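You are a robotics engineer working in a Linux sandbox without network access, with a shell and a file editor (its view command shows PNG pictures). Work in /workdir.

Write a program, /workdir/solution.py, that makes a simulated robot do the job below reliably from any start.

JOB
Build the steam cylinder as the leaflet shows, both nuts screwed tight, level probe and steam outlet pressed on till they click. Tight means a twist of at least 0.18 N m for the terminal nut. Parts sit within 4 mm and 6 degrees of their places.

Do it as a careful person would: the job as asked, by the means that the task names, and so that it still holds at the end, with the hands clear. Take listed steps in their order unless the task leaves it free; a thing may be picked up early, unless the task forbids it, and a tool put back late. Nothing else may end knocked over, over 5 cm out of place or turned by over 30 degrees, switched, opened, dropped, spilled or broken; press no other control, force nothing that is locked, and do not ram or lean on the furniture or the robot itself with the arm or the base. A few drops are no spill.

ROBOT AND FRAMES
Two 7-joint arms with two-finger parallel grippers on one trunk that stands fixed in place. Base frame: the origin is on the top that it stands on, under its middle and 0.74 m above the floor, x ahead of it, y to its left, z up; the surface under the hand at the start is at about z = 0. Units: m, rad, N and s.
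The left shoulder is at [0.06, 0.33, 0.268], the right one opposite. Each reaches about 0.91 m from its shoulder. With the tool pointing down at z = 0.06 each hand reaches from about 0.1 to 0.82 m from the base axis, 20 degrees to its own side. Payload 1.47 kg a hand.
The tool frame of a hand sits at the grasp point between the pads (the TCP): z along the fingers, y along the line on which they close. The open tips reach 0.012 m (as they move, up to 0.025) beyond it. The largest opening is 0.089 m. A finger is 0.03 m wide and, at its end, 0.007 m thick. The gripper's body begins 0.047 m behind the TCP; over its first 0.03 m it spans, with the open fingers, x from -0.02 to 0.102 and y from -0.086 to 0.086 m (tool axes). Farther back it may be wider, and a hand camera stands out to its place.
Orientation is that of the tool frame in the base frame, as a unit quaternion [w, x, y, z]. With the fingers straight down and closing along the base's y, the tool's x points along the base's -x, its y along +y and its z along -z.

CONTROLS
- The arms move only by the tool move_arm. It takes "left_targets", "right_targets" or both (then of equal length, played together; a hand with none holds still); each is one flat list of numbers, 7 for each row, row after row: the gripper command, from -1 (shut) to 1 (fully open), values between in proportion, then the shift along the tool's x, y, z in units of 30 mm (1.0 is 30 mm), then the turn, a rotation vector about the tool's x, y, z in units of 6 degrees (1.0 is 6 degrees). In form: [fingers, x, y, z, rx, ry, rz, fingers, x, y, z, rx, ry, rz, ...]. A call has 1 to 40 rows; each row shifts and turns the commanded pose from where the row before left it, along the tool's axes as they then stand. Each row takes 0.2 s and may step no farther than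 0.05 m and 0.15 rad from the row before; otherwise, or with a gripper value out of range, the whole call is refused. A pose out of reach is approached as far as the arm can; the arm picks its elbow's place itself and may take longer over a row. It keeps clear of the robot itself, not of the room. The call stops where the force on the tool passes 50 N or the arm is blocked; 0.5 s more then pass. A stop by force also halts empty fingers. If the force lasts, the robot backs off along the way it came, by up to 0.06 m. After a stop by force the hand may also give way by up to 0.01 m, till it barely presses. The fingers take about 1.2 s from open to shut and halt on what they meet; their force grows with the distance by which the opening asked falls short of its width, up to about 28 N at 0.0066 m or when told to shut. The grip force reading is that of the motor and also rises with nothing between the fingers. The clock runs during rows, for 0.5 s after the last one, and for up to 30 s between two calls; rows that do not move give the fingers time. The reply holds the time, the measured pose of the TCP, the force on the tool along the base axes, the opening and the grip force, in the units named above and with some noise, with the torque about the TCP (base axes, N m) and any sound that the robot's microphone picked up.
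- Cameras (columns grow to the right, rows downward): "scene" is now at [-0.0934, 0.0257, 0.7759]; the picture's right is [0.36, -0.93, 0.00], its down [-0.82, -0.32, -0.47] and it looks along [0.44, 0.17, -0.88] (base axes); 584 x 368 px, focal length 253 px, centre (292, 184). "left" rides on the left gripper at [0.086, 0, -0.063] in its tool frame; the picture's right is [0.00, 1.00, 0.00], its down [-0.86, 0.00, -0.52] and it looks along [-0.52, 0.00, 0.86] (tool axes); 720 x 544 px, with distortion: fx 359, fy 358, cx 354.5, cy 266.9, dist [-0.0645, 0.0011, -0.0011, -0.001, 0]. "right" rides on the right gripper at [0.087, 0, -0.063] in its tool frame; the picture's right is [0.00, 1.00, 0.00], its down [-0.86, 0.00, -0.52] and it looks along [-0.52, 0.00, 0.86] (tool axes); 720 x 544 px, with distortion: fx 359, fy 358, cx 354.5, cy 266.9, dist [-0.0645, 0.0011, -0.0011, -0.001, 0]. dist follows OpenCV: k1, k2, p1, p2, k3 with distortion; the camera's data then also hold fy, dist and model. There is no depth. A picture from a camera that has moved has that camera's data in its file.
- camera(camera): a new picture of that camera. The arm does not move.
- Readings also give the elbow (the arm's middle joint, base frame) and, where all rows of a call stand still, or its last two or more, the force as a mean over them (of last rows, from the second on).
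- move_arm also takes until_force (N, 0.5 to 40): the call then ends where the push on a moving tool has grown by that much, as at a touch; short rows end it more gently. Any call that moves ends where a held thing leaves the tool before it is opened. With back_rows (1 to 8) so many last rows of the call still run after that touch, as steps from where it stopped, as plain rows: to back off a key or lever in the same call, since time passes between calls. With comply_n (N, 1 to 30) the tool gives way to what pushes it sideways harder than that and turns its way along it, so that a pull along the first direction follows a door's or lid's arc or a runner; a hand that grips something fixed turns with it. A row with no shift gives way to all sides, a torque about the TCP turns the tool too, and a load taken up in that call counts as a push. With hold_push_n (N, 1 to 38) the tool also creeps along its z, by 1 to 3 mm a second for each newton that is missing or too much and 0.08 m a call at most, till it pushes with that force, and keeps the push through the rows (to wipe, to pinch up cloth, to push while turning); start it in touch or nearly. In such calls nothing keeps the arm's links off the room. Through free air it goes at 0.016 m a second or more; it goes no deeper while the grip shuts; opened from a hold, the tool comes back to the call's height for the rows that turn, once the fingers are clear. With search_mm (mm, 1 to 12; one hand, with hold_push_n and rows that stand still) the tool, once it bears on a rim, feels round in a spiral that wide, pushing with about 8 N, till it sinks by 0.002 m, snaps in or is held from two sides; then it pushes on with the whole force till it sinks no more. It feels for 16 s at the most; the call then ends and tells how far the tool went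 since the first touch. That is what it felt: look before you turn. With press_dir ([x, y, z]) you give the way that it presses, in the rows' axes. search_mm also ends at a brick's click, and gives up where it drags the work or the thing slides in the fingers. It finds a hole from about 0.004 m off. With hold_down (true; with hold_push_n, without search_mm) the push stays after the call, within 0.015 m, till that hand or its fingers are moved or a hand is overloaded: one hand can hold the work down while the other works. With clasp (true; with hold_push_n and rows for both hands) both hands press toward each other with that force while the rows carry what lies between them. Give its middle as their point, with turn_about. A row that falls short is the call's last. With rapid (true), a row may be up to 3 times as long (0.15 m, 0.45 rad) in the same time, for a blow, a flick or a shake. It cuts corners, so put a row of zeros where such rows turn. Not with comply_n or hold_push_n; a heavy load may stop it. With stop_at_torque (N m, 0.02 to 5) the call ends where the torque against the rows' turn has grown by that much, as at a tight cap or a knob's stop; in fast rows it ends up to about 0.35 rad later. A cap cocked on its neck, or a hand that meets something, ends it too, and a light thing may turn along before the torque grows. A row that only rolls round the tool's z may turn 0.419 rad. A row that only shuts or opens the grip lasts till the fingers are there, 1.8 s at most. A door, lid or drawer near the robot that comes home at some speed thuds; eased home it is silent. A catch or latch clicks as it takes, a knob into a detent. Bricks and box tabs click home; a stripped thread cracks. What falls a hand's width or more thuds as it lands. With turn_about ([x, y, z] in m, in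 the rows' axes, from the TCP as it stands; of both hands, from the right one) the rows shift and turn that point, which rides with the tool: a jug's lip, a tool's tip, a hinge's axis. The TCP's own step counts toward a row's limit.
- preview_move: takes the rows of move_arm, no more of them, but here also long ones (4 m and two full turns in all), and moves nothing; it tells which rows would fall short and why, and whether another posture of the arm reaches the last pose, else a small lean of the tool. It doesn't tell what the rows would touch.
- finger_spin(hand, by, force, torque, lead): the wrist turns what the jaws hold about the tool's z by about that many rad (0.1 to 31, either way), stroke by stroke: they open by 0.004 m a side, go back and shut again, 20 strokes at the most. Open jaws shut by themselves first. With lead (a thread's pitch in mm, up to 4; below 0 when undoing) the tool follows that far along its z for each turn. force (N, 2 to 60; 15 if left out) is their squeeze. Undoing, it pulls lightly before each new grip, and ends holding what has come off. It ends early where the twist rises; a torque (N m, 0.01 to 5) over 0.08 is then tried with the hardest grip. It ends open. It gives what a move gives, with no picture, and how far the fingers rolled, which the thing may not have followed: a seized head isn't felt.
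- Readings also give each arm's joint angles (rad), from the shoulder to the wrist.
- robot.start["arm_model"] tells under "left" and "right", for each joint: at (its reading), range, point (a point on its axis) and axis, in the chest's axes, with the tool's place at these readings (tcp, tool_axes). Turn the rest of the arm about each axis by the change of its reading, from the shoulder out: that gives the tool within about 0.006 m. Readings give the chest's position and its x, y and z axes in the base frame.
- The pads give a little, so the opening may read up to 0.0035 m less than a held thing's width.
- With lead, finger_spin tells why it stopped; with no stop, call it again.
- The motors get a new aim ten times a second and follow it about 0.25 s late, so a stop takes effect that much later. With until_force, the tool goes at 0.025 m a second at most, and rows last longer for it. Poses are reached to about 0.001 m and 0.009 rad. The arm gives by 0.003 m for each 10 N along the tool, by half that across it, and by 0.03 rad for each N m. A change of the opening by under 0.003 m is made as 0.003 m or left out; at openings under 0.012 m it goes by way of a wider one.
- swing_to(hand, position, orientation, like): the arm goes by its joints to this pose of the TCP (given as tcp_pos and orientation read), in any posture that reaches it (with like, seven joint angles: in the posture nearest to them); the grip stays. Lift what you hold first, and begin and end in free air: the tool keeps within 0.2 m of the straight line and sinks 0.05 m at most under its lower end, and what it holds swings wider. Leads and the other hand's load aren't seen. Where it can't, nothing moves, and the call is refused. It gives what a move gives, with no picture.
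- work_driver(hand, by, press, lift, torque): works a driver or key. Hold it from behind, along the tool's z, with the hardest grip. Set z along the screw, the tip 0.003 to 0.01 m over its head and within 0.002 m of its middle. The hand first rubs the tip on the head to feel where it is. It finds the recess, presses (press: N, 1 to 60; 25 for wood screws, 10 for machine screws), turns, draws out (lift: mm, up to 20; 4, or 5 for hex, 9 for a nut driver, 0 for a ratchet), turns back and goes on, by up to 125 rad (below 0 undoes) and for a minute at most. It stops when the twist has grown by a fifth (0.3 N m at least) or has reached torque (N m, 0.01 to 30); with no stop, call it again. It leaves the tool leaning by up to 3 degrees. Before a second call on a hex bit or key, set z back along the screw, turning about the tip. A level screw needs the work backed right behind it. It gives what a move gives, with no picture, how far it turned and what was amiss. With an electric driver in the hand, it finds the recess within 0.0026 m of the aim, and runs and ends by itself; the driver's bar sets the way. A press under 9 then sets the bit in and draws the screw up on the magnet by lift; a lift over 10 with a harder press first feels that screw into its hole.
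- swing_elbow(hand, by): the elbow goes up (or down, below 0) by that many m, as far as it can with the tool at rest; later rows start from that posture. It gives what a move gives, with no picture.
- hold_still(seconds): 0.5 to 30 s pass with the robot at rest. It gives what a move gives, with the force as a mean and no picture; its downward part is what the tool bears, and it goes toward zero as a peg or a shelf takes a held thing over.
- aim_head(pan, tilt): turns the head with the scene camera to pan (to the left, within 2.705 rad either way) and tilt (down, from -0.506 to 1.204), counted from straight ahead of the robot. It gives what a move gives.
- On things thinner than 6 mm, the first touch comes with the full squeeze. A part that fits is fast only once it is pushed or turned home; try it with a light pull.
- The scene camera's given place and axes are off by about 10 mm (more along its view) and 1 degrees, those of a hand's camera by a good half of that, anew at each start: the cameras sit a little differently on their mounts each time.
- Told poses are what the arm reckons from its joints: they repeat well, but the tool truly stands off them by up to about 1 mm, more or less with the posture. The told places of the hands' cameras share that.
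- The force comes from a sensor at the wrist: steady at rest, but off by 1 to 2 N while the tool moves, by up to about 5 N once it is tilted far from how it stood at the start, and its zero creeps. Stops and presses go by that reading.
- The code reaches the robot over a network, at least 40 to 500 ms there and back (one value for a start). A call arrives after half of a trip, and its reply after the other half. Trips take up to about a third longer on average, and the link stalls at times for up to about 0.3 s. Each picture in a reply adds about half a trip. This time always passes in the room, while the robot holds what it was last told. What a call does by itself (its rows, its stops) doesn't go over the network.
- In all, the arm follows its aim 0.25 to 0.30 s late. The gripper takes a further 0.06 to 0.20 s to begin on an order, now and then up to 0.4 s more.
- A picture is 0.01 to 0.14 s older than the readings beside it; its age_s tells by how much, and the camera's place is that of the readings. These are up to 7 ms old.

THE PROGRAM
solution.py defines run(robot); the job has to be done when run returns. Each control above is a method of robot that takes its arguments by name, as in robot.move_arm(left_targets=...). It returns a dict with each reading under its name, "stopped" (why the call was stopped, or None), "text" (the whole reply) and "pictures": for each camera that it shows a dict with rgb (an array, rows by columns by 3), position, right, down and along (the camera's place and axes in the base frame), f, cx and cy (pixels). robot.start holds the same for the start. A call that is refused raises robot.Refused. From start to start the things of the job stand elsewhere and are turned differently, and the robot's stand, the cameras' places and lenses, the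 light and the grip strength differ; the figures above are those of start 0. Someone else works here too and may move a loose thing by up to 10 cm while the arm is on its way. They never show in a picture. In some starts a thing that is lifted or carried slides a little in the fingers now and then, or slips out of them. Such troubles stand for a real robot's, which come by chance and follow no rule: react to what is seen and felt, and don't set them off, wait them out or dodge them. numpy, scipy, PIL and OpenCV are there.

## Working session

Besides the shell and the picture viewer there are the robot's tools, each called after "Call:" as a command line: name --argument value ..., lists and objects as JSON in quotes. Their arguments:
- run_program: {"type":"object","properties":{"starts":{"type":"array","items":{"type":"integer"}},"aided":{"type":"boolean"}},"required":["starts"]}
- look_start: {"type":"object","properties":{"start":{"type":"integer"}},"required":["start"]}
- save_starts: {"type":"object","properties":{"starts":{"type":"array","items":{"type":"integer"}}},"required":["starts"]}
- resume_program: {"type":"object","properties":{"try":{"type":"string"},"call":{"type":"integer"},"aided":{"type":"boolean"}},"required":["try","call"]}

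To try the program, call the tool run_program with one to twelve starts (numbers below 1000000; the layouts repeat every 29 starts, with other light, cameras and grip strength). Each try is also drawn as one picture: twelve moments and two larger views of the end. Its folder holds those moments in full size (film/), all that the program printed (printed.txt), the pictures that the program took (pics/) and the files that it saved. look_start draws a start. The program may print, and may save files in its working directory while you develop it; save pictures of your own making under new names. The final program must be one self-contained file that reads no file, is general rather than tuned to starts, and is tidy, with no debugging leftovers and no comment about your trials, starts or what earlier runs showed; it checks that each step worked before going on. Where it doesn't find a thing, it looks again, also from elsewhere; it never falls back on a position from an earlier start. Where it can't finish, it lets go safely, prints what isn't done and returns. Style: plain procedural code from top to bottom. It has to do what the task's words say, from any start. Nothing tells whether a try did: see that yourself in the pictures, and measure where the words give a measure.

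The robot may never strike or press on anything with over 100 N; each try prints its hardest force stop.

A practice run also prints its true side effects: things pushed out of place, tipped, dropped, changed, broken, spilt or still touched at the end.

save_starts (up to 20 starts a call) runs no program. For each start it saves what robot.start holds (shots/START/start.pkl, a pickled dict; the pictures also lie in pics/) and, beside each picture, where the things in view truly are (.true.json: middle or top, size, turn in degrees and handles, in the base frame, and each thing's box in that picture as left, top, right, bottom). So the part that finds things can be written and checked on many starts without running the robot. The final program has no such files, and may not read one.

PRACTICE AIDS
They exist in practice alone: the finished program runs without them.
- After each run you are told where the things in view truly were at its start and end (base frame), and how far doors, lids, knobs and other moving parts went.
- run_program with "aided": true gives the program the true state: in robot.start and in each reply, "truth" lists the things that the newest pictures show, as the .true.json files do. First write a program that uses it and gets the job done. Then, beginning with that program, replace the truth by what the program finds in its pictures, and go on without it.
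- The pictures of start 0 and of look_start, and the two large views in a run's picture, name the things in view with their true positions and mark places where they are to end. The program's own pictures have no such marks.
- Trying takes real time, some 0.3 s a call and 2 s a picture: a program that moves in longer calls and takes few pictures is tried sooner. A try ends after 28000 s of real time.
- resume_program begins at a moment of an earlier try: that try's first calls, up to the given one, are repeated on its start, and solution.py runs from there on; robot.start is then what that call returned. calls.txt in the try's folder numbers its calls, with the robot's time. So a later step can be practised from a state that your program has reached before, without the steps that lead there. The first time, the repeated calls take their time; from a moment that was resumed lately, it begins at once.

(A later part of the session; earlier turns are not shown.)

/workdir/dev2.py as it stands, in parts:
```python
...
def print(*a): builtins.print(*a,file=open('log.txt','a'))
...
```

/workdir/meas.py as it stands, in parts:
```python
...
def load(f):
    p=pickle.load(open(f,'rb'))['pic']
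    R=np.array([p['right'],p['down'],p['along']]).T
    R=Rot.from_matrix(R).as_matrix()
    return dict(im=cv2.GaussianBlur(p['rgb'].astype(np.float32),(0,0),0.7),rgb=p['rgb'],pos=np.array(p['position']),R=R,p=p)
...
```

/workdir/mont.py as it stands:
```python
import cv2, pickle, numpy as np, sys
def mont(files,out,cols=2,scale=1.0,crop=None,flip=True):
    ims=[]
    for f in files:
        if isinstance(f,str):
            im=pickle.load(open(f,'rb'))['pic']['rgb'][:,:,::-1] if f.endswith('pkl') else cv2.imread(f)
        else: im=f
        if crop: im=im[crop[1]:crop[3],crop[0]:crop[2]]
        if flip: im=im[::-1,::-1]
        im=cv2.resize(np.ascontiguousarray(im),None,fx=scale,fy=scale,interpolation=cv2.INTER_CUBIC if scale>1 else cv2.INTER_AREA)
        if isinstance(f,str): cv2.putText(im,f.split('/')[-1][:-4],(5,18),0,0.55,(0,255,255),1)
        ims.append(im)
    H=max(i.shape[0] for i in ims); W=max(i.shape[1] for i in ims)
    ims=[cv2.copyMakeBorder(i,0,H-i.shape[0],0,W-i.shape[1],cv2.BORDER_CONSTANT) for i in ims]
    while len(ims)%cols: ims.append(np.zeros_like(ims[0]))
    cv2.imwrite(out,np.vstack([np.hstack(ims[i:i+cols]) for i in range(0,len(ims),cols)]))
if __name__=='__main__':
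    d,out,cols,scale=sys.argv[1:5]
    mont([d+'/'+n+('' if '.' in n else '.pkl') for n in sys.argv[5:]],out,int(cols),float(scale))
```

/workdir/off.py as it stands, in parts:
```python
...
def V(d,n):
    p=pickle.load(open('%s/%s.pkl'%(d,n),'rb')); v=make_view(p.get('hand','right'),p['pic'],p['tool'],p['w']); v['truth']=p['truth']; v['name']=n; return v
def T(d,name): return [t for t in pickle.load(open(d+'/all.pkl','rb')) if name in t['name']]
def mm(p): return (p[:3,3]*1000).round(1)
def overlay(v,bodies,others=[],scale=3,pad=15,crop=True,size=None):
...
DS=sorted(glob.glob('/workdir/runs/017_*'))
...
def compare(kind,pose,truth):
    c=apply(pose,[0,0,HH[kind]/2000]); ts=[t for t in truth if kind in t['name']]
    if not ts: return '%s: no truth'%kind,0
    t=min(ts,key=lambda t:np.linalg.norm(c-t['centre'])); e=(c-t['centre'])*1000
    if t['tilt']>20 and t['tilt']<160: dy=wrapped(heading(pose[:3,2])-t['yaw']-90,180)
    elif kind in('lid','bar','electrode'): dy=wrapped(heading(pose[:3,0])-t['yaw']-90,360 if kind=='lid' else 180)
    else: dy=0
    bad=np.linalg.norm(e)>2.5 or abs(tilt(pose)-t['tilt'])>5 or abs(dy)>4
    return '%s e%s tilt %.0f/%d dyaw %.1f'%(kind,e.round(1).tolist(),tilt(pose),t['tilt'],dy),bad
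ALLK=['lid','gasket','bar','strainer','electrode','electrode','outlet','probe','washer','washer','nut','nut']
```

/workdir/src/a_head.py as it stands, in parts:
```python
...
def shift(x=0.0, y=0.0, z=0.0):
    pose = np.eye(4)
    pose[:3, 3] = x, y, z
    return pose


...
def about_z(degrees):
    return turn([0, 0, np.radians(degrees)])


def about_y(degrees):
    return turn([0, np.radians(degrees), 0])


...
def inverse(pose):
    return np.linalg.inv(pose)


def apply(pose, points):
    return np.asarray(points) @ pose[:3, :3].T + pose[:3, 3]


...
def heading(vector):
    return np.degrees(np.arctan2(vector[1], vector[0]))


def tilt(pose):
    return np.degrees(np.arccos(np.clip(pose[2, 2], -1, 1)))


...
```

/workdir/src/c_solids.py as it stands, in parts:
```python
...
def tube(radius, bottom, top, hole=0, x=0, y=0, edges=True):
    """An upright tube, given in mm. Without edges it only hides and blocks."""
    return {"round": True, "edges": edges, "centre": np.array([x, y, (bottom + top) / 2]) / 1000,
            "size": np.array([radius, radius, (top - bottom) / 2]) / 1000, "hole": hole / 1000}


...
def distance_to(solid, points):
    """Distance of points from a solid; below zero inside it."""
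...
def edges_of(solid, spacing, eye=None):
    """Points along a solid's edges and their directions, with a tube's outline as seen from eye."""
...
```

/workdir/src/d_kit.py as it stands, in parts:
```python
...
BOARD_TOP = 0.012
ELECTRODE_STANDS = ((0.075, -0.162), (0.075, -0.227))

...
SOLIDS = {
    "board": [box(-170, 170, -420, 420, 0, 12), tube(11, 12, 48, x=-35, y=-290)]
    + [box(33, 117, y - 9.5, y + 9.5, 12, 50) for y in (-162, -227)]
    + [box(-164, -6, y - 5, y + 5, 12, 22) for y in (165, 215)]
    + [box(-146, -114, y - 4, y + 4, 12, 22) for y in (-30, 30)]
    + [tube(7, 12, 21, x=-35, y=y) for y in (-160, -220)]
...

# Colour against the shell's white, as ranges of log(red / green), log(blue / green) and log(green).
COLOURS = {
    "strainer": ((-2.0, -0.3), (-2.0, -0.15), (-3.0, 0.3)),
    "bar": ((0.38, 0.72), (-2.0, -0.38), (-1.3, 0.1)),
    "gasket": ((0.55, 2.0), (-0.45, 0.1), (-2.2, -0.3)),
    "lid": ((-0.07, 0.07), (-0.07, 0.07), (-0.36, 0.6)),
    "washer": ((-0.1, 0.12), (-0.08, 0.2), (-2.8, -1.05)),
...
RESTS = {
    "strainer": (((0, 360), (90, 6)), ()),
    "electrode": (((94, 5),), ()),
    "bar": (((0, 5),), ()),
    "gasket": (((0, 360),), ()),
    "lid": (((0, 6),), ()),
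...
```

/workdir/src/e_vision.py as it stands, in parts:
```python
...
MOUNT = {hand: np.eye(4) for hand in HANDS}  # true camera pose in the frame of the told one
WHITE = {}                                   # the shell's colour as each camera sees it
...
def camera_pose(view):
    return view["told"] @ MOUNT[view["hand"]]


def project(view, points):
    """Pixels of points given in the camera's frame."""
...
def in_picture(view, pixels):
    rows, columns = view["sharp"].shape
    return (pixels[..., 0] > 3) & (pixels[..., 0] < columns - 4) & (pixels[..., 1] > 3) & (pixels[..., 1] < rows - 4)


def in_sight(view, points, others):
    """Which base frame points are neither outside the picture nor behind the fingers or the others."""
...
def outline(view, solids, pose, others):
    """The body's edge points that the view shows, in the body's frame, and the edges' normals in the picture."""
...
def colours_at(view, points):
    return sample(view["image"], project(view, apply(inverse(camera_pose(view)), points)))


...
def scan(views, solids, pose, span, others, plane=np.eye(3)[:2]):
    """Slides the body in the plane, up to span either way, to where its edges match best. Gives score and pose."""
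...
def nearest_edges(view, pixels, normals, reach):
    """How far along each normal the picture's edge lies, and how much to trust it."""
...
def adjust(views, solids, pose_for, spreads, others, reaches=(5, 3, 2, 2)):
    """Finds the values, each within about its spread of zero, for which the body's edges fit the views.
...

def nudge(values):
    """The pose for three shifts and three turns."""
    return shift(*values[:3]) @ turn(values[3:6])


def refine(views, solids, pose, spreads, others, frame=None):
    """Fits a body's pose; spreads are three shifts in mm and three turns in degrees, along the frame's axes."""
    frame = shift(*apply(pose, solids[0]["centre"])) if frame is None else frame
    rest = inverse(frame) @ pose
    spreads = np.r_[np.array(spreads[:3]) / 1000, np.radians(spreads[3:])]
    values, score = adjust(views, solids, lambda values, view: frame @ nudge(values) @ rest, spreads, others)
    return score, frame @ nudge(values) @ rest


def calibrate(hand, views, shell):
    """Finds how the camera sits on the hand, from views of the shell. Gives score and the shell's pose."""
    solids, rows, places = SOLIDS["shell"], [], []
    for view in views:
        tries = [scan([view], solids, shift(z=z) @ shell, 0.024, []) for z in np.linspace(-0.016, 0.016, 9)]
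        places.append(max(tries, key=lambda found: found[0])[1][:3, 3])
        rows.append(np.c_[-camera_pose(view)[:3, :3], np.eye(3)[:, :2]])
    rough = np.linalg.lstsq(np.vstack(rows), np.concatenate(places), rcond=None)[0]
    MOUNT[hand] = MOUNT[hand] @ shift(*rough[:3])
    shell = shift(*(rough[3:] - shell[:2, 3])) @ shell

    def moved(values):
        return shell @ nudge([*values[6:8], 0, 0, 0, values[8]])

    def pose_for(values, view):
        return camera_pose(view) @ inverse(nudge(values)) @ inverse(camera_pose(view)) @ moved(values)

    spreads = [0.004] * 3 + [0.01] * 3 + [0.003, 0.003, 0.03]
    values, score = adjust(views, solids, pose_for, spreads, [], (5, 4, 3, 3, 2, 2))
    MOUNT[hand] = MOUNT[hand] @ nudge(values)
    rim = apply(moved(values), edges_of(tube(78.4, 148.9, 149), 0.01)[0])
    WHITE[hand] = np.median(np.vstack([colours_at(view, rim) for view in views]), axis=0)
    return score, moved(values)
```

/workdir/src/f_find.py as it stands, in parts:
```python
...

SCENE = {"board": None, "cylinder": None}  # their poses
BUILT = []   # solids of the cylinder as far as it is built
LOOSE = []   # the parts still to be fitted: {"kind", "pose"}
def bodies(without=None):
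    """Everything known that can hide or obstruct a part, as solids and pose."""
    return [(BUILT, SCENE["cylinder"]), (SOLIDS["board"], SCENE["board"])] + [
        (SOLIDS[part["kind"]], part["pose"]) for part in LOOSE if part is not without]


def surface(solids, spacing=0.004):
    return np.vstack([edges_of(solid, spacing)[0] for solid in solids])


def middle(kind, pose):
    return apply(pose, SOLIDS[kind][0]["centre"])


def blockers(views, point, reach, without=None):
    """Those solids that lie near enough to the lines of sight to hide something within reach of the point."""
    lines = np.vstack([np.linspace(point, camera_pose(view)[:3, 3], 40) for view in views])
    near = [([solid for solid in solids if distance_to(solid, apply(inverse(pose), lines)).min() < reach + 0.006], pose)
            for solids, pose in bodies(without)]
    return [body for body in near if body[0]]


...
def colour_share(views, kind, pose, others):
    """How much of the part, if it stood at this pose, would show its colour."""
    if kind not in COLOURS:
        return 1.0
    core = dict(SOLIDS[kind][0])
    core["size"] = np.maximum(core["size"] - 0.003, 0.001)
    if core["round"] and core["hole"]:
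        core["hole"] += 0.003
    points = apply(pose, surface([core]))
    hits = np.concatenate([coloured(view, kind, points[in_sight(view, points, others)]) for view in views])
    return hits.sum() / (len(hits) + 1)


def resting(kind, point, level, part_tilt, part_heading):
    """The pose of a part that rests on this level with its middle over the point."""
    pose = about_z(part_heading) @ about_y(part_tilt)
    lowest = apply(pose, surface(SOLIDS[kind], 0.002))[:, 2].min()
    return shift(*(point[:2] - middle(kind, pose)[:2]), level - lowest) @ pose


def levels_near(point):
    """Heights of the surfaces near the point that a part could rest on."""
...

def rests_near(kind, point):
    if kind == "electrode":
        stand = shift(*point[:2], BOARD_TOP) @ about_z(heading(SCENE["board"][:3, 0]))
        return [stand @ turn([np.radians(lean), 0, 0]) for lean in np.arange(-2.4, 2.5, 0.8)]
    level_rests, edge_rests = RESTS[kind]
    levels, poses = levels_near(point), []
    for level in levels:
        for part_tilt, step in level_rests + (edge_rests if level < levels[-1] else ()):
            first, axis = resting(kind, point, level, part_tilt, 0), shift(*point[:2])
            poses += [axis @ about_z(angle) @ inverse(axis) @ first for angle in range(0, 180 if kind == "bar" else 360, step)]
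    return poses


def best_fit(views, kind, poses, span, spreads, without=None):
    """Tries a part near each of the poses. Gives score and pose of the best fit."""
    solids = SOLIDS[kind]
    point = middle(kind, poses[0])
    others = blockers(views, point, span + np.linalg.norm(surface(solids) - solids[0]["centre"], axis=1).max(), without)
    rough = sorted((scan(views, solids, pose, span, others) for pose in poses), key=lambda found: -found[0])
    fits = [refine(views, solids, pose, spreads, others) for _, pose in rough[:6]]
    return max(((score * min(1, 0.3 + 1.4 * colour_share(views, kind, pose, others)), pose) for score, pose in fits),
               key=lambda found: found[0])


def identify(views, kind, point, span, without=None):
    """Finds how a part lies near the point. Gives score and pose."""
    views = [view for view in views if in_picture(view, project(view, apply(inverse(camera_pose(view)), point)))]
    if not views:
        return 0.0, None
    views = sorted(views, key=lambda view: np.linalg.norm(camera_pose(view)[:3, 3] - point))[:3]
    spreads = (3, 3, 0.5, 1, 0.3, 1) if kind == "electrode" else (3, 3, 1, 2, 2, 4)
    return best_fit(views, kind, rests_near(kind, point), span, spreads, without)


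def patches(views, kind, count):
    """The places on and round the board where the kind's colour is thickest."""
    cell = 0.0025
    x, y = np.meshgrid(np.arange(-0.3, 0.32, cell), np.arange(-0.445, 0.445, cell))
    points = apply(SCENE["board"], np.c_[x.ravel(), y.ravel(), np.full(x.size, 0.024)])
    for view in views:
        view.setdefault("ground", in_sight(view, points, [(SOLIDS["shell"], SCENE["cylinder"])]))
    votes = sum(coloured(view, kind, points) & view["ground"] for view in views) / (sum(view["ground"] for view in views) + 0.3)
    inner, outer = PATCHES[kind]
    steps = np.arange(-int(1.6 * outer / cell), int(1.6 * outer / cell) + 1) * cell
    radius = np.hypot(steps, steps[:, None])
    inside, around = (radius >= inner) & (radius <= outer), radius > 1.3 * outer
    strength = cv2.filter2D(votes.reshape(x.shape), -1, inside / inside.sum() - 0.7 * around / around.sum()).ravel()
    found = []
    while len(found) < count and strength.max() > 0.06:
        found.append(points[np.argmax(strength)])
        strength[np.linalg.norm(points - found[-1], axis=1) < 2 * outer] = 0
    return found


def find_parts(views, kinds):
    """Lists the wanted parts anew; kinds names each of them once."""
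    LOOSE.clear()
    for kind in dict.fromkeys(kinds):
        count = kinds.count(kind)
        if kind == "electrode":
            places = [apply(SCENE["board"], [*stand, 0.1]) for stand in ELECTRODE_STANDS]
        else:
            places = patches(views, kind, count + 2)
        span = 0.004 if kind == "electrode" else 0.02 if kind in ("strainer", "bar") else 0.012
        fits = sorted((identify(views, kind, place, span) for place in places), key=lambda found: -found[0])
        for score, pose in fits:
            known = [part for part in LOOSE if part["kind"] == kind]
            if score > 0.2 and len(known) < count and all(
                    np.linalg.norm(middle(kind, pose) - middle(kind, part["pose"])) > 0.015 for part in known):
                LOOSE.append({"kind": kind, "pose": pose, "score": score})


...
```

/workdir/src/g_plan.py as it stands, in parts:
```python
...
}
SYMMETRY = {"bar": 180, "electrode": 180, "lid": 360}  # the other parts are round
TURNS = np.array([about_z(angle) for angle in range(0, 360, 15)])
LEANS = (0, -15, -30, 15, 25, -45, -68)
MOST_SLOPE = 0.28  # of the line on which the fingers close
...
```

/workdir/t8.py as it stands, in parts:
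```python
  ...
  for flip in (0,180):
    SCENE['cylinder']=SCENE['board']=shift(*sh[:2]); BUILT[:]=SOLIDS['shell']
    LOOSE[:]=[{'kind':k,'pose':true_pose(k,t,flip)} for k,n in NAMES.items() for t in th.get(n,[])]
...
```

```bash
cd /workdir && cat > t9.py <<'EOF'
exec(open('off.py').read())
ST=pickle.load(open('st.pkl','rb'))
for d,kind in ((DS[0],'nut'),(DS[6],'outlet'),(DS[4],'nut')):
    m,w,sc,lo=ST[d]; MOUNT.update(m); WHITE.update(w); SCENE.update(sc); BUILT[:]=SOLIDS['shell']; LOOSE[:]=[]
    sv=[V(d,'sv%d'%i) for i in range(4)]
    print(d,[t['centre'] for t in T(d,kind)],WHITE)
    for p in patches(sv,kind,5):
        s,pose=identify(sv,kind,p,.012); print((p*1000).round(),'%.2f'%s,(middle(kind,pose)*1000).round(),round(tilt(pose)))
    for t in T(d,kind):
        for v in sv:
            P=np.array(t['centre'])+np.array([[.007,0,.006],[-.007,0,.006],[0,.007,.006],[0,-.007,.006]])
            if in_sight(v,P,[]).any():
                r,g,b=np.log((colours_at(v,P)+1)/WHITE[v['hand']]).T; print('   ',v['name'],(r-g).round(2),(b-g).round(2),g.round(2))
EOF
python3 t9.py
```

```text
/workdir/runs/017_start30 [[0.286, -0.208, 0.019], [0.174, 0.098, 0.013]] {'left': array([188.56, 181.03, 163.33], dtype=float32), 'right': array([160.05, 153.06, 137.75], dtype=float32)}
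[ 288. -206.   24.] 0.41 [ 288. -207.   21.] 1
[ 308. -269.   24.] 0.21 [ 308. -274.   14.] 62
[175.  99.  24.] 0.16 [169.  99.  10.] 155
[399. -89.  24.] 0.40 [401. -85.  26.] 63
[430.  70.  24.] 0.09 [419.  81.  25.] 90
    sv1 [0.22 0.21 0.22 0.22] [-0.81 -0.77 -0.84 -0.74] [-0.91 -0.9  -0.91 -0.87]
    sv2 [0.19 0.19 0.18 0.18] [-0.7  -0.68 -0.69 -0.7 ] [-0.21 -0.14 -0.14 -0.19]
    sv3 [0.26 0.22 0.21 0.23] [-0.85 -0.72 -0.79 -0.75] [-1.03 -0.75 -0.73 -0.78]
    sv0 [0.28 0.16 0.23 0.19] [-0.96 -0.61 -0.77 -0.54] [-1.36 -0.11 -0.58 -1.27]
    sv1 [0.25 0.09 0.24 0.33] [-0.72 -0.47 -0.84 -0.98] [-0.84  0.03 -0.6  -1.42]
    sv2 [0.5  0.16 0.41 0.4 ] [-1.09 -0.61 -1.57 -1.58] [-2.   -0.18 -1.38 -1.81]
    sv3 [0.42 0.08 0.27 0.38] [-1.32 -0.46 -0.87 -1.55] [-1.56  0.23 -0.79 -1.47]
/workdir/runs/017_start45 [[0.118, -0.053, 0.015]] {'left': array([174.74, 169.86, 157.42], dtype=float32), 'right': array([176.34, 177.01, 166.43], dtype=float32)}
[124. -52.  24.] 0.18 [124. -58.  17.] 102
[114. -17.  24.] 0.17 [113. -25.  29.] 179
    sv0 [-0.15 -0.15 -0.13 -0.09] [0.1  0.14 0.15 0.13] [-1.42 -1.22 -1.49 -1.09]
    sv1 [-0.12 -0.1  -0.13 -0.07] [0.15 0.12 0.11 0.11] [-1.27 -1.42 -1.29 -0.81]
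/workdir/runs/017_start40 [[0.177, -0.273, 0.012], [0.207, -0.063, 0.019]] {'left': array([176.95, 174.53, 163.32], dtype=float32), 'right': array([162.18, 156.71, 143.53], dtype=float32)}
[207. -62.  24.] 0.49 [207. -63.  22.] 0
[ 256. -322.   24.] 0.25 [ 257. -326.   11.] 25
[ 179. -270.   24.] 0.36 [ 173. -272.   14.] 62
[430.  17.  24.] 0.20 [427.  34.  25.] 90
[ 402. -140.   24.] 0.17 [ 397. -139.   26.] 62
    sv2 [0.28 0.19 0.24 0.26] [-1.08 -0.81 -0.78 -0.84] [-1.22 -1.59 -0.69 -0.91]
    sv3 [0.23 0.18 0.24 0.25] [-0.63 -0.55 -0.74 -0.76] [-0.97 -0.97 -0.53 -0.69]
    sv0 [0.23 0.2  0.23 0.22] [-0.75 -0.74 -0.8  -0.67] [-0.94 -0.91 -0.94 -0.93]
    sv1 [0.22 0.19 0.2  0.19] [-0.67 -0.69 -0.7  -0.7 ] [-0.6  -0.57 -0.58 -0.63]
    sv2 [0.2  0.19 0.19 0.19] [-0.68 -0.68 -0.61 -0.66] [-0.05 -0.03 -0.09 -0.01]
    sv3 [0.18 0.15 0.17 0.17] [-0.63 -0.56 -0.61 -0.64] [0.14 0.23 0.21 0.16]
```

```bash
cd /workdir && cat > t10.py <<'EOF'
exec(open('off.py').read())
ST=pickle.load(open('st.pkl','rb'))
def adjust2(views, bodies, poses_for, spreads, reaches):
    spreads=np.array(spreads,float); scaled=np.zeros(len(spreads))
    for reach in reaches:
        gaps,trusts,slopes=[],[],[]
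        for view in views:
            poses=poses_for(scaled*spreads,view); moved=[poses_for((scaled+.01*way)*spreads,view) for way in np.eye(len(spreads))]
            back=inverse(camera_pose(view))
            for k,solids in enumerate(bodies):
                points,normals=outline(view,solids,poses[k],[b for j,b in enumerate(zip(bodies,poses)) if j!=k])
                pixels=project(view,apply(back@poses[k],points)); gap,trust=nearest_edges(view,pixels,normals,reach)
                gaps.append(gap); trusts.append(trust)
                slopes.append(np.stack([((project(view,apply(back@m[k],points))-pixels)*normals).sum(1)/.01 for m in moved],axis=1))
        gaps,trusts,slopes=np.concatenate(gaps),np.concatenate(trusts),np.vstack(slopes); step=np.zeros(len(spreads))
        for _ in range(6):
            w=trusts/(1+((gaps-slopes@step)/(.3*reach))**2)
            step=np.linalg.solve((slopes.T*w)@slopes+np.eye(len(spreads)),(slopes.T*w)@gaps-scaled)
        scaled=scaled+step; score=(trusts*np.exp(-((gaps-slopes@step)/.9)**2)).sum()/(len(gaps)+5)
    return scaled*spreads,score
def lens(v):
    m=np.eye(4); m[0,0]=m[1,1]=1+v[0]; m[0,2]=v[1]; m[1,2]=v[2]; return m
for d in DS:
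  m,w,sc,lo=ST[d]; sh=np.array(T(d,'shell')[0]['centre'])
  for h,k,s in (('left','L',(0,1)),('right','R',(2,3))):
    vs=[V(d,'cal%s%d'%(k,i)) for i in range(4)]+[V(d,'sv%d'%i) for i in s]; out=''
    for fs,cs in ((1e-6,1e-6),(.02,1e-6),(.02,.02)):
        MOUNT.update(m)
        def poses_for(v,view):
            c=camera_pose(view); a=c@inverse(nudge(v)@lens(v[12:]))@inverse(c)
            return [a@sc['cylinder']@nudge([*v[6:8],0,0,0,v[8]]),a@sc['board']@nudge([*v[9:11],0,0,0,v[11]])]
        v,s_=adjust2(vs,[SOLIDS['shell'],SOLIDS['board']],poses_for,[.004]*3+[.01]*3+[.003,.003,.03]*2+[fs,cs,cs],(5,4,3,3,2,2))
        out+=' | %.3f t%s r%s'%(s_,(v[:3]*1000).round(1),np.degrees(v[3:6]).round(2))+(' f%+.2f%%'%(100*v[12]) if fs>.001 else '')+(' c%s'%(v[13:]*359).round(1) if cs>.001 else '')
    print(d[-2:],k,out)
EOF
python3 t10.py
```

```text
30 L  | 0.554 t[-0.4 -0.4 -0.3] r[-0.09  0.15 -0.31] | 0.562 t[-0.4 -0.3  0.7] r[-0.07  0.15 -0.31] f+0.34% | 0.566 t[-0.5 -0.5  1.2] r[ 0.1   0.11 -0.32] f+0.46% c[0.5 1.4]
30 R  | 0.491 t[ 1.6 -0.1 -0.1] r[-0.04 -0.5   0.53] | 0.492 t[ 1.6 -0.1  0.2] r[-0.03 -0.5   0.54] f+0.10% | 0.494 t[ 1.4 -0.3  0.7] r[ 0.14 -0.54  0.51] f+0.22% c[0.6 1.3]
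33 L  | 0.530 t[ 0.3  0.1 -0.1] r[ 0.   -0.02 -0.2 ] | 0.531 t[0.3 0.  0.2] r[-0.01 -0.03 -0.19] f+0.11% | 0.536 t[ 0.2 -0.2  0.6] r[ 0.2  -0.07 -0.22] f+0.21% c[0.5 1.7]
33 R  | 0.524 t[-0.8 -0.4 -0. ] r[-0.09  0.29 -0.57] | 0.527 t[-0.7 -0.4  0.4] r[-0.1   0.29 -0.56] f+0.21% | 0.531 t[-0.9 -0.5  0.8] r[ 0.02  0.21 -0.58] f+0.36% c[0.7 1. ]
36 L  | 0.532 t[ 0.2 -0.1 -0.1] r[-0.03 -0.03 -0.02] | 0.533 t[ 0.1 -0.1  0.3] r[-0.03 -0.03 -0.03] f+0.14% | 0.534 t[ 0.1 -0.3  0.6] r[ 0.08 -0.04 -0.04] f+0.20% c[0.2 0.9]
36 R  | 0.490 t[ 0.7 -0.2 -0. ] r[-0.05 -0.16  0.  ] | 0.491 t[ 0.7 -0.2  0.3] r[-0.05 -0.16  0.01] f+0.16% | 0.499 t[ 0.5 -0.5  1. ] r[ 0.2  -0.24 -0.02] f+0.34% c[0.9 2. ]
39 L  | 0.531 t[ 0.  -0.3 -0.4] r[-0.08  0.02 -0.08] | 0.543 t[ 0.  -0.3  0.7] r[-0.06  0.02 -0.09] f+0.43% | 0.547 t[-0.2 -0.4  1.2] r[ 0.07 -0.06 -0.11] f+0.56% c[0.8 1.1]
39 R  | 0.526 t[ 1.8 -0.4 -0.1] r[-0.1  -0.57  0.78] | 0.528 t[ 1.8 -0.5  0.2] r[-0.1  -0.57  0.79] f+0.12% | 0.530 t[ 1.7 -0.6  0.5] r[ 0.02 -0.61  0.77] f+0.17% c[0.6 1. ]
40 L  | 0.538 t[-0.  -0.3 -0.1] r[-0.07  0.01 -0.05] | 0.547 t[-0.  -0.3  0.7] r[-0.06  0.02 -0.07] f+0.37% | 0.549 t[-0.1 -0.4  1.1] r[ 0.1  -0.02 -0.08] f+0.49% c[0.3 1.2]
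40 R  | 0.526 t[-0.4 -0.5 -0. ] r[-0.11  0.16 -0.41] | 0.527 t[-0.4 -0.5  0.5] r[-0.11  0.16 -0.4 ] f+0.22% | 0.531 t[-0.6 -0.6  0.8] r[ 0.04  0.11 -0.43] f+0.28% c[0.7 1.2]
44 L  | 0.485 t[-0.5 -0.3 -0.3] r[-0.08  0.18 -0.29] | 0.492 t[-0.5 -0.3  0.6] r[-0.07  0.18 -0.29] f+0.35% | 0.494 t[-0.5 -0.4  0.9] r[ 0.03  0.16 -0.29] f+0.43% c[0.1 0.8]
44 R  | 0.521 t[ 0.1 -0.3 -0.2] r[-0.1  -0.01 -0.02] | 0.524 t[ 0.1 -0.3  0.5] r[-0.08 -0.02  0.  ] f+0.29% | 0.526 t[ 0.1 -0.4  0.7] r[ 0.04 -0.04 -0.01] f+0.34% c[0.1 0.9]
45 L  | 0.543 t[-0.2 -0.2 -0.2] r[-0.05  0.08 -0.16] | 0.552 t[-0.2 -0.2  0.6] r[-0.03  0.09 -0.17] f+0.35% | 0.554 t[-0.3 -0.3  1.1] r[ 0.14  0.05 -0.18] f+0.49% c[0.4 1.4]
45 R  | 0.507 t[-0.6 -0.1 -0.1] r[-0.04  0.28 -0.53] | 0.508 t[-0.6 -0.1  0.1] r[-0.04  0.27 -0.52] f+0.09% | 0.510 t[-0.7 -0.3  0.4] r[ 0.1   0.25 -0.55] f+0.16% c[0.4 1.2]
54 L  | 0.533 t[-0.8 -0.2 -0.2] r[-0.04  0.31 -0.61] | 0.542 t[-0.9 -0.2  0.8] r[-0.03  0.33 -0.61] f+0.38% | 0.545 t[-1.  -0.4  1.3] r[ 0.15  0.28 -0.62] f+0.49% c[0.5 1.4]
54 R  | 0.520 t[-1.  -0.3 -0. ] r[-0.07  0.38 -0.77] | 0.521 t[-1.  -0.3  0.2] r[-0.07  0.38 -0.77] f+0.10% | 0.528 t[-1.1 -0.5  0.7] r[ 0.15  0.3  -0.8 ] f+0.23% c[0.9 1.7]
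```

```bash
cd /workdir && python3 - <<'EOF'
p='/workdir/src/e_vision.py'; s=open(p).read()
i=s.index('def adjust'); j=s.index('def nudge')
s=s[:i]+'''def adjust(views, things, poses_for, spreads, others, reaches=(5, 3, 2, 2)):
    """Finds the values, each within about its spread of zero, for which the things' edges fit the views.

    Each thing is a list of solids, and poses_for(values, view) lists their poses. Gives the values and a score up to 1.
    """
    spreads = np.array(spreads, float)
    scaled, score = np.zeros(len(spreads)), 0.0
    for reach in reaches:
        gaps, trusts, slopes = [], [], []
        for view in views:
            back = inverse(camera_pose(view))
            placed = list(zip(things, poses_for(scaled * spreads, view)))
            varied = [poses_for((scaled + 0.01 * way) * spreads, view) for way in np.eye(len(spreads))]
            for k, (solids, pose) in enumerate(placed):
                points, normals = outline(view, solids, pose, others + placed[:k] + placed[k + 1:])
                pixels = project(view, apply(back @ pose, points))
                gap, trust = nearest_edges(view, pixels, normals, reach)
                gaps.append(gap)
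                trusts.append(trust)
                slopes.append(np.stack([((project(view, apply(back @ poses[k], points)) - pixels) * normals).sum(axis=1) / 0.01
                                        for poses in varied], axis=1))
        gaps, trusts, slopes = np.concatenate(gaps), np.concatenate(trusts), np.vstack(slopes)
        step = np.zeros(len(spreads))
        for _ in range(6):
            weights = trusts / (1 + ((gaps - slopes @ step) / (0.3 * reach)) ** 2)
            step = np.linalg.solve((slopes.T * weights) @ slopes + np.eye(len(spreads)), (slopes.T * weights) @ gaps - scaled)
        scaled = scaled + step
        score = (trusts * np.exp(-((gaps - slopes @ step) / 0.9) ** 2)).sum() / (len(gaps) + 5)
    return scaled * spreads, score


'''+s[j:]
s=s.replace('adjust(views, solids, lambda values, view: frame @ nudge(values) @ rest, spreads, others)','adjust(views, [solids], lambda values, view: [frame @ nudge(values) @ rest], spreads, others)')
s=s[:s.index('\n\ndef calibrate')]
open(p,'w').write(s)

p='/workdir/src/f_find.py'; s=open(p).read()
i=s.index('def rests_near')
s=s[:i]+'''def rests_near(kind, point):
    """Poses in which the part could rest near the point, each with how far its fit may stray in mm and degrees."""
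    stands = apply(SCENE["board"], ELECTRODE_STANDS)
    if kind == "electrode" and np.linalg.norm(stands[:, :2] - point[:2], axis=1).min() < 0.012:
        stand = shift(*point[:2], BOARD_TOP) @ about_z(heading(SCENE["board"][:3, 1]))
        return [(stand @ about_y(lean), (3, 3, 0.5, 1, 0.3, 1)) for lean in np.arange(-2.4, 2.5, 0.8)]
    level_rests, edge_rests = RESTS[kind]
    levels, rests, axis = levels_near(point), [], shift(*point[:2])
    for level in levels:
        for part_tilt, step in level_rests + (edge_rests if level < levels[-1] else ()):
            first = resting(kind, point, level, part_tilt, 0)
            spreads = (3, 3, 0.7, 0.1, 0.1, 4) if (part_tilt, step) in level_rests else (3, 3, 2, 5, 5, 5)
            rests += [(axis @ about_z(angle) @ inverse(axis) @ first, spreads) for angle in range(0, SYMMETRY.get(kind, 360), step)]
    return rests


def support_error(kind, pose):
    """How far the part, at this pose, would float above the board and the table or sink into them."""
    points = apply(inverse(SCENE["board"]) @ pose, surface(SOLIDS[kind], 0.003))
    solids = [solid for solid in SOLIDS["board"] if solid["edges"]]
    return abs(min(points[:, 2].min(), *(distance_to(solid, points).min() for solid in solids)))


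def judged(views, kind, fit, others):
    """The score of a fit, lowered where its colour or its support is wrong."""
    score, pose = fit
    if kind != "electrode":
        score *= min(1, 0.3 + 1.4 * colour_share(views, kind, pose, others))
        score *= np.exp(-(max(0, support_error(kind, pose) - 0.0015) / 0.003) ** 2)
    return score, pose


def best(fits):
    return max(fits, key=lambda fit: fit[0])


def identify(views, kind, point, span, without=None):
    """Finds how a part lies within span of the point. Gives score and pose."""
    views = [view for view in views if in_picture(view, project(view, apply(inverse(camera_pose(view)), point)))]
    if not views:
        return 0.0, None
    views = sorted(views, key=lambda view: np.linalg.norm(camera_pose(view)[:3, 3] - point))[:3]
    solids = SOLIDS[kind]
    others = blockers(views, point, span + np.linalg.norm(surface(solids) - solids[0]["centre"], axis=1).max(), without)
    rough = sorted((scan(views, solids, pose, span, others) + (spreads,) for pose, spreads in rests_near(kind, point)),
                   key=lambda fit: -fit[0])
    likely = sorted((judged(views, kind, fit[:2], others) + fit[2:] for fit in rough[:24]), key=lambda fit: -fit[0])
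    return best(judged(views, kind, refine(views, solids, pose, spreads, others), others) for _, pose, spreads in likely[:6])


'''+s[s.index('def patches'):s.index('def find_parts')]+'''def leads(views, kind, count):
    """Scores and poses of what looks like such a part in these views, best first."""
    places = list(apply(SCENE["board"], ELECTRODE_STANDS)) if kind == "electrode" else patches(views, kind, count + 3)
    span = 0.004 if kind == "electrode" else 0.02 if kind in ("strainer", "bar") else 0.012
    found = []
    for score, pose in sorted((identify(views, kind, place, span) for place in places), key=lambda fit: -fit[0]):
        if score > 0.08 and all(np.linalg.norm(middle(kind, pose) - middle(kind, other)) > 0.015 for _, other in found):
            found.append((score, pose))
    return found


def find_shell(views):
    """Searches the whole work area for the shell's rim. Gives score and pose."""
    return best(scan(views, SOLIDS["shell"][:2], shift(x, y), 0.04, [])
                for x in np.arange(0.24, 0.53, 0.07) for y in np.arange(-0.2, 0.45, 0.07))


def fit_mount(hand, views, names):
    """Adjusts how the camera sits on the hand, together with the named things' places. Gives the score."""
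    def poses(values):
        return [SCENE[name] @ nudge([x, y, 0, 0, 0, angle]) for name, (x, y, angle) in zip(names, values[6:].reshape(-1, 3))]

    def poses_for(values, view):
        return camera_pose(view) @ inverse(nudge(values)) @ inverse(camera_pose(view)) @ poses(values)

    spreads = [0.004] * 3 + [0.01] * 3 + [0.003, 0.003, 0.03] * len(names)
    values, score = adjust(views, [SOLIDS[name] for name in names], poses_for, spreads, [], (5, 4, 3, 3, 2, 2))
    MOUNT[hand] = MOUNT[hand] @ nudge(values)
    SCENE.update(zip(names, poses(values)))
    return score


def calibrate(hand, round_views, far_views):
    """Measures the camera's mount, the shell and the board, from views all round the shell and others. Gives the score."""
    rows, places = [], []
    for view in round_views:
        _, pose = best(scan([view], SOLIDS["shell"], shift(z=z) @ SCENE["shell"], 0.024, []) for z in np.linspace(-0.016, 0.016, 9))
        places.append(pose[:3, 3])
        rows.append(np.c_[-camera_pose(view)[:3, :3], np.eye(3)[:, :2]])
    rough = np.linalg.lstsq(np.vstack(rows), np.concatenate(places), rcond=None)[0]
    MOUNT[hand] = MOUNT[hand] @ shift(*rough[:3])
    SCENE["shell"] = shift(*rough[3:])
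    score = fit_mount(hand, round_views, ["shell"])
    _, SCENE["board"] = best(scan(round_views, SOLIDS["board"], SCENE["shell"] @ about_z(angle), 0.006, [(SOLIDS["shell"], SCENE["shell"])])
                             for angle in np.arange(-5, 5.1, 0.5))
    fit_mount(hand, round_views + far_views, ["shell", "board"])
    rim = apply(SCENE["shell"], edges_of(tube(78.4, 148.9, 149), 0.01)[0])
    WHITE[hand] = np.median(np.vstack([colours_at(view, rim) for view in round_views]), axis=0)
    return score
'''
s=s.replace('SCENE["cylinder"]','SCENE["shell"]').replace('"cylinder": None','"shell": None')
s=s.replace('''    if kind not in COLOURS:
        return 1.0
''','')
open(p,'w').write(s)
p='/workdir/src/d_kit.py'; s=open(p).read()
s=s.replace('((0.075, -0.162), (0.075, -0.227))','((0.075, -0.162, 0.11), (0.075, -0.227, 0.11))')
s=s.replace('''# Colour against''','''SYMMETRY = {"bar": 180, "electrode": 180, "lid": 360}  # the other parts are round

# Colour against''')
open(p,'w').write(s)
p='/workdir/src/g_plan.py'; s=open(p).read()
s=s.replace('''SYMMETRY = {"bar": 180, "electrode": 180, "lid": 360}  # the other parts are round\n''','')
open(p,'w').write(s)
EOF
sed -i "s/SCENE\['cylinder'\]/SCENE['shell']/g" t8.py t8h.py
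sed -i "s/elif kind in('lid','bar','electrode'): dy=wrapped(heading(pose\[:3,0\])-t\['yaw'\]-90,/elif kind in('lid','bar','electrode'): dy=wrapped(heading(pose[:3,0])-t['yaw']-(0 if kind=='electrode' else 90),/" off.py
cat > t7.py <<'EOF'
exec(open('off.py').read())
ST={}
for d in DS[int(sys.argv[1])::2]:
    t0=time.time(); sv=[V(d,'sv%d'%i) for i in range(4)]
    for h in HANDS: MOUNT[h]=np.eye(4)
    s0,SCENE['shell']=find_shell(sv[:2]); tr=T(d,''); sh=np.array(T(d,'shell')[0]['centre']); t1=time.time()
    for h,k,far in (('left','L',sv[:2]),('right','R',sv[2:])): sc=calibrate(h,[V(d,'cal%s%d'%(k,i)) for i in range(4)],far)
    BUILT[:]=SOLIDS['shell']; t2=time.time(); LOOSE.clear(); o=''
    for kind in dict.fromkeys(ALLK):
        n=ALLK.count(kind); L=leads(sv,kind,n); LOOSE+=[{'kind':kind,'pose':p} for s,p in L[:n]]; o+=' '+kind[0]+','.join('%.2f'%s for s,p in L)
    print(d[-2:],'cal %.2f'%sc,mm(SCENE['shell'])[:2]-sh[:2]*1000,mm(SCENE['board'])[:2]-sh[:2]*1000,'%.2f %.2f'%(heading(SCENE['shell'][:3,0]),heading(SCENE['board'][:3,0])),'t %.0f %.0f %.0f'%(t1-t0,t2-t1,time.time()-t2),o)
    for p in LOOSE:
        s,bad=compare(p['kind'],p['pose'],tr)
        if bad: print('     ',s)
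    pickle.dump((dict(MOUNT),dict(WHITE),dict(SCENE),list(LOOSE)),open('st%s.pkl'%d[-2:],'wb'))
EOF
(python3 t7.py 0 > a.txt 2>&1 & python3 t7.py 1 > b.txt 2>&1; wait); cat a.txt b.txt
```

```text
30 cal 0.60 [0.8 0.2] [0.7 1. ] 0.01 0.08 t 1 3 18  l0.66,0.11,0.09 g0.68 b0.49 s0.49,0.22,0.12,0.08 e0.36,0.28 o0.38 p0.35,0.15,0.09 w0.46,0.46,0.10,0.10,0.08 n0.54,0.22,0.16,0.10
      nut e[19.7, -61.1, 5.7] tilt 90/0 dyaw 0.0
36 cal 0.64 [0.9 0.5] [0.6 0.9] -0.14 0.02 t 1 3 15  l0.61,0.11,0.11 g0.69 b0.43 s0.23,0.23,0.11 e0.31,0.28 o0.40 p0.32,0.08 w0.45,0.44,0.09,0.09,0.08 n0.52,0.47,0.18
      strainer e[13.5, 0.7, 0.1] tilt 90/90 dyaw 0.2
40 cal 0.65 [-1.1  0.4] [-1.3  1.3] -0.01 0.10 t 1 3 15  l0.57,0.12,0.09 g0.58 b0.48 s0.46,0.16,0.14,0.09 e0.34,0.34 o0.45 p0.42,0.25 w0.49,0.47 n0.54,0.49,0.20,0.11
      nut e[-2.5, 0.4, 1.5] tilt 109/61 dyaw -22.7
45 cal 0.63 [-0.9 -0.4] [-1.2  0.2] 0.04 0.14 t 1 3 15  l0.65,0.13,0.12,0.09 g0.72 b0.49 s0.59,0.23,0.15 e0.38,0.36 o0.42,0.13 p0.37 w0.57,0.53,0.13 n0.61,0.60,0.27
      outlet e[-0.5, -0.5, 0.2] tilt 101/101 dyaw -31.3
33 cal 0.66 [ 0.  -1.7] [-0.2 -1.1] 0.01 0.08 t 1 3 19  l0.60,0.14,0.13,0.11 g0.71 b0.45 s0.53,0.15,0.09 e0.36,0.35 o0.39,0.16 p0.41,0.11 w0.51,0.47,0.09,0.09 n0.45,0.43,0.24
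      strainer e[1.8, -1.8, -1.3] tilt 0/0 dyaw 0.0
      nut e[0.8, -3.6, -0.5] tilt 0/180 dyaw 0.0
39 cal 0.64 [ 0.5 -0.5] [-0.1  0.5] -0.03 0.08 t 1 3 17  l0.63,0.10,0.10 g0.70 b0.53 s0.56,0.14,0.09 e0.32,0.31 o0.42,0.08 p0.42,0.11 w0.58,0.58,0.11 n0.64,0.63,0.26
44 cal 0.64 [0.6 0.5] [0.5 1.5] 0.12 0.20 t 1 3 16  l0.59,0.09,0.09 g0.64 b0.43 s0.54,0.18 e0.35,0.25 o0.36,0.10 p0.30,0.09,0.09 w0.52,0.46,0.13 n0.55,0.52,0.19
54 cal 0.66 [-0.2  0.1] [-0.6  0.9] -0.07 0.06 t 1 3 15  l0.60,0.13,0.11,0.09 g0.69 b0.51 s0.50,0.15,0.12 e0.36,0.36 o0.45 p0.42,0.11 w0.54,0.50 n0.57,0.43,0.22,0.10
      nut e[-0.9, -0.0, -0.2] tilt 69/69 dyaw 18.5
```

```bash
cd /workdir && cat >> off.py <<'EOF'
def STATE(d):
    m,w,sc,lo=pickle.load(open('/workdir/st%s.pkl'%d[-2:],'rb')); MOUNT.update(m); WHITE.update(w); SCENE.update(sc); BUILT[:]=SOLIDS['shell']; LOOSE[:]=lo
EOF
cat > t11.py <<'EOF'
exec(open('off.py').read())
ims=[]; rng=np.random.default_rng(0)
for d in DS[int(sys.argv[1])::2]:
    STATE(d); tr=T(d,''); o=''
    for kind,k in (('nut',0),('nut',1),('probe',0),('outlet',0),('strainer','')):
        names=['%s%s_%d'%(kind,k,i) for i in (0,1)]; names=[n for n in names if os.path.exists(d+'/'+n+'.pkl')]
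        vs=[V(d,n) for n in names]
        if not vs: o+=' %s:noviews'%kind; continue
        t=T(d,kind)[k or 0]; p=np.array(t['centre'])+np.r_[rng.normal(0,.003,2),0]
        part=min((q for q in LOOSE if q['kind']==kind),key=lambda q:np.linalg.norm(middle(kind,q['pose'])-p))
        if np.linalg.norm(middle(kind,part['pose'])-p)<.03: p=middle(kind,part['pose'])
        t0=time.time(); s,pose=identify(vs,kind,p,.014,part); c,bad=compare(kind,pose,tr)
        o+=' %s%.2f(%d,%.0fs)'%(kind[0],s,len(vs),time.time()-t0)
        if bad or s<.4 or (kind=='nut' and t['tilt']):
            o+=' ['+c+' h%.0f]'%heading(pose[:3,2])
            for v in vs: ims.append(overlay(v,[(SOLIDS[kind],pose)],size=220)); cv2.putText(ims[-1],d[-2:]+' %.2f'%s,(3,14),0,.5,(0,255,255),1)
    print(d[-2:],o)
mont(ims,'v/m%s.png'%sys.argv[1],6,flip=False)
EOF
(python3 t11.py 0 > a.txt 2>&1 & python3 t11.py 1 > b.txt 2>&1; wait); cat a.txt b.txt; python3 -c "
from mont import mont
mont(['v/m0.png','v/m1.png'],'v/a.png',1,flip=False)"
```

```text
30  n0.60(2,0s) n0.41(2,0s) [nut e[0.9, -0.3, -0.2] tilt 90/90 dyaw 1.4 h166] p0.27(2,0s) [probe e[1.3, -0.9, -1.2] tilt 90/90 dyaw -1.4 h-27] o0.44(2,1s) s0.52(1,0s)
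36  n0.58(2,0s) n0.55(2,0s) p0.45(2,0s) o0.47(2,0s) s0.41(1,0s)
40  nut:noviews n0.54(2,0s) p0.46(2,0s) o0.47(2,0s) s0.62(1,0s)
45  n0.50(2,0s) n0.55(2,0s) p0.39(2,1s) [probe e[-0.4, -2.0, 1.2] tilt 105/104 dyaw -0.3 h145] o0.44(2,0s) [outlet e[-1.0, -1.0, 0.5] tilt 101/101 dyaw -29.6 h-39] s0.63(1,0s)
33  n0.53(2,0s) n0.49(2,0s) [nut e[-0.4, -2.2, -0.0] tilt 180/180 dyaw 0.0 h166] p0.44(2,0s) [probe e[0.3, -2.7, 0.4] tilt 90/90 dyaw -0.5 h175] o0.49(2,1s) s0.60(1,0s)
39  n0.58(2,0s) n0.57(2,0s) p0.51(1,0s) o0.53(2,0s) s0.51(1,0s)
44  n0.53(2,0s) n0.55(2,0s) p0.39(2,0s) [probe e[1.2, -0.1, -0.2] tilt 90/90 dyaw 1.7 h139] o0.41(2,1s) s0.66(1,0s)
54  n0.57(2,0s) [nut e[-1.0, -0.7, 0.9] tilt 70/69 dyaw 18.9 h-157] n0.52(2,0s) p0.52(2,0s) o0.49(2,0s) s0.59(1,0s)
```

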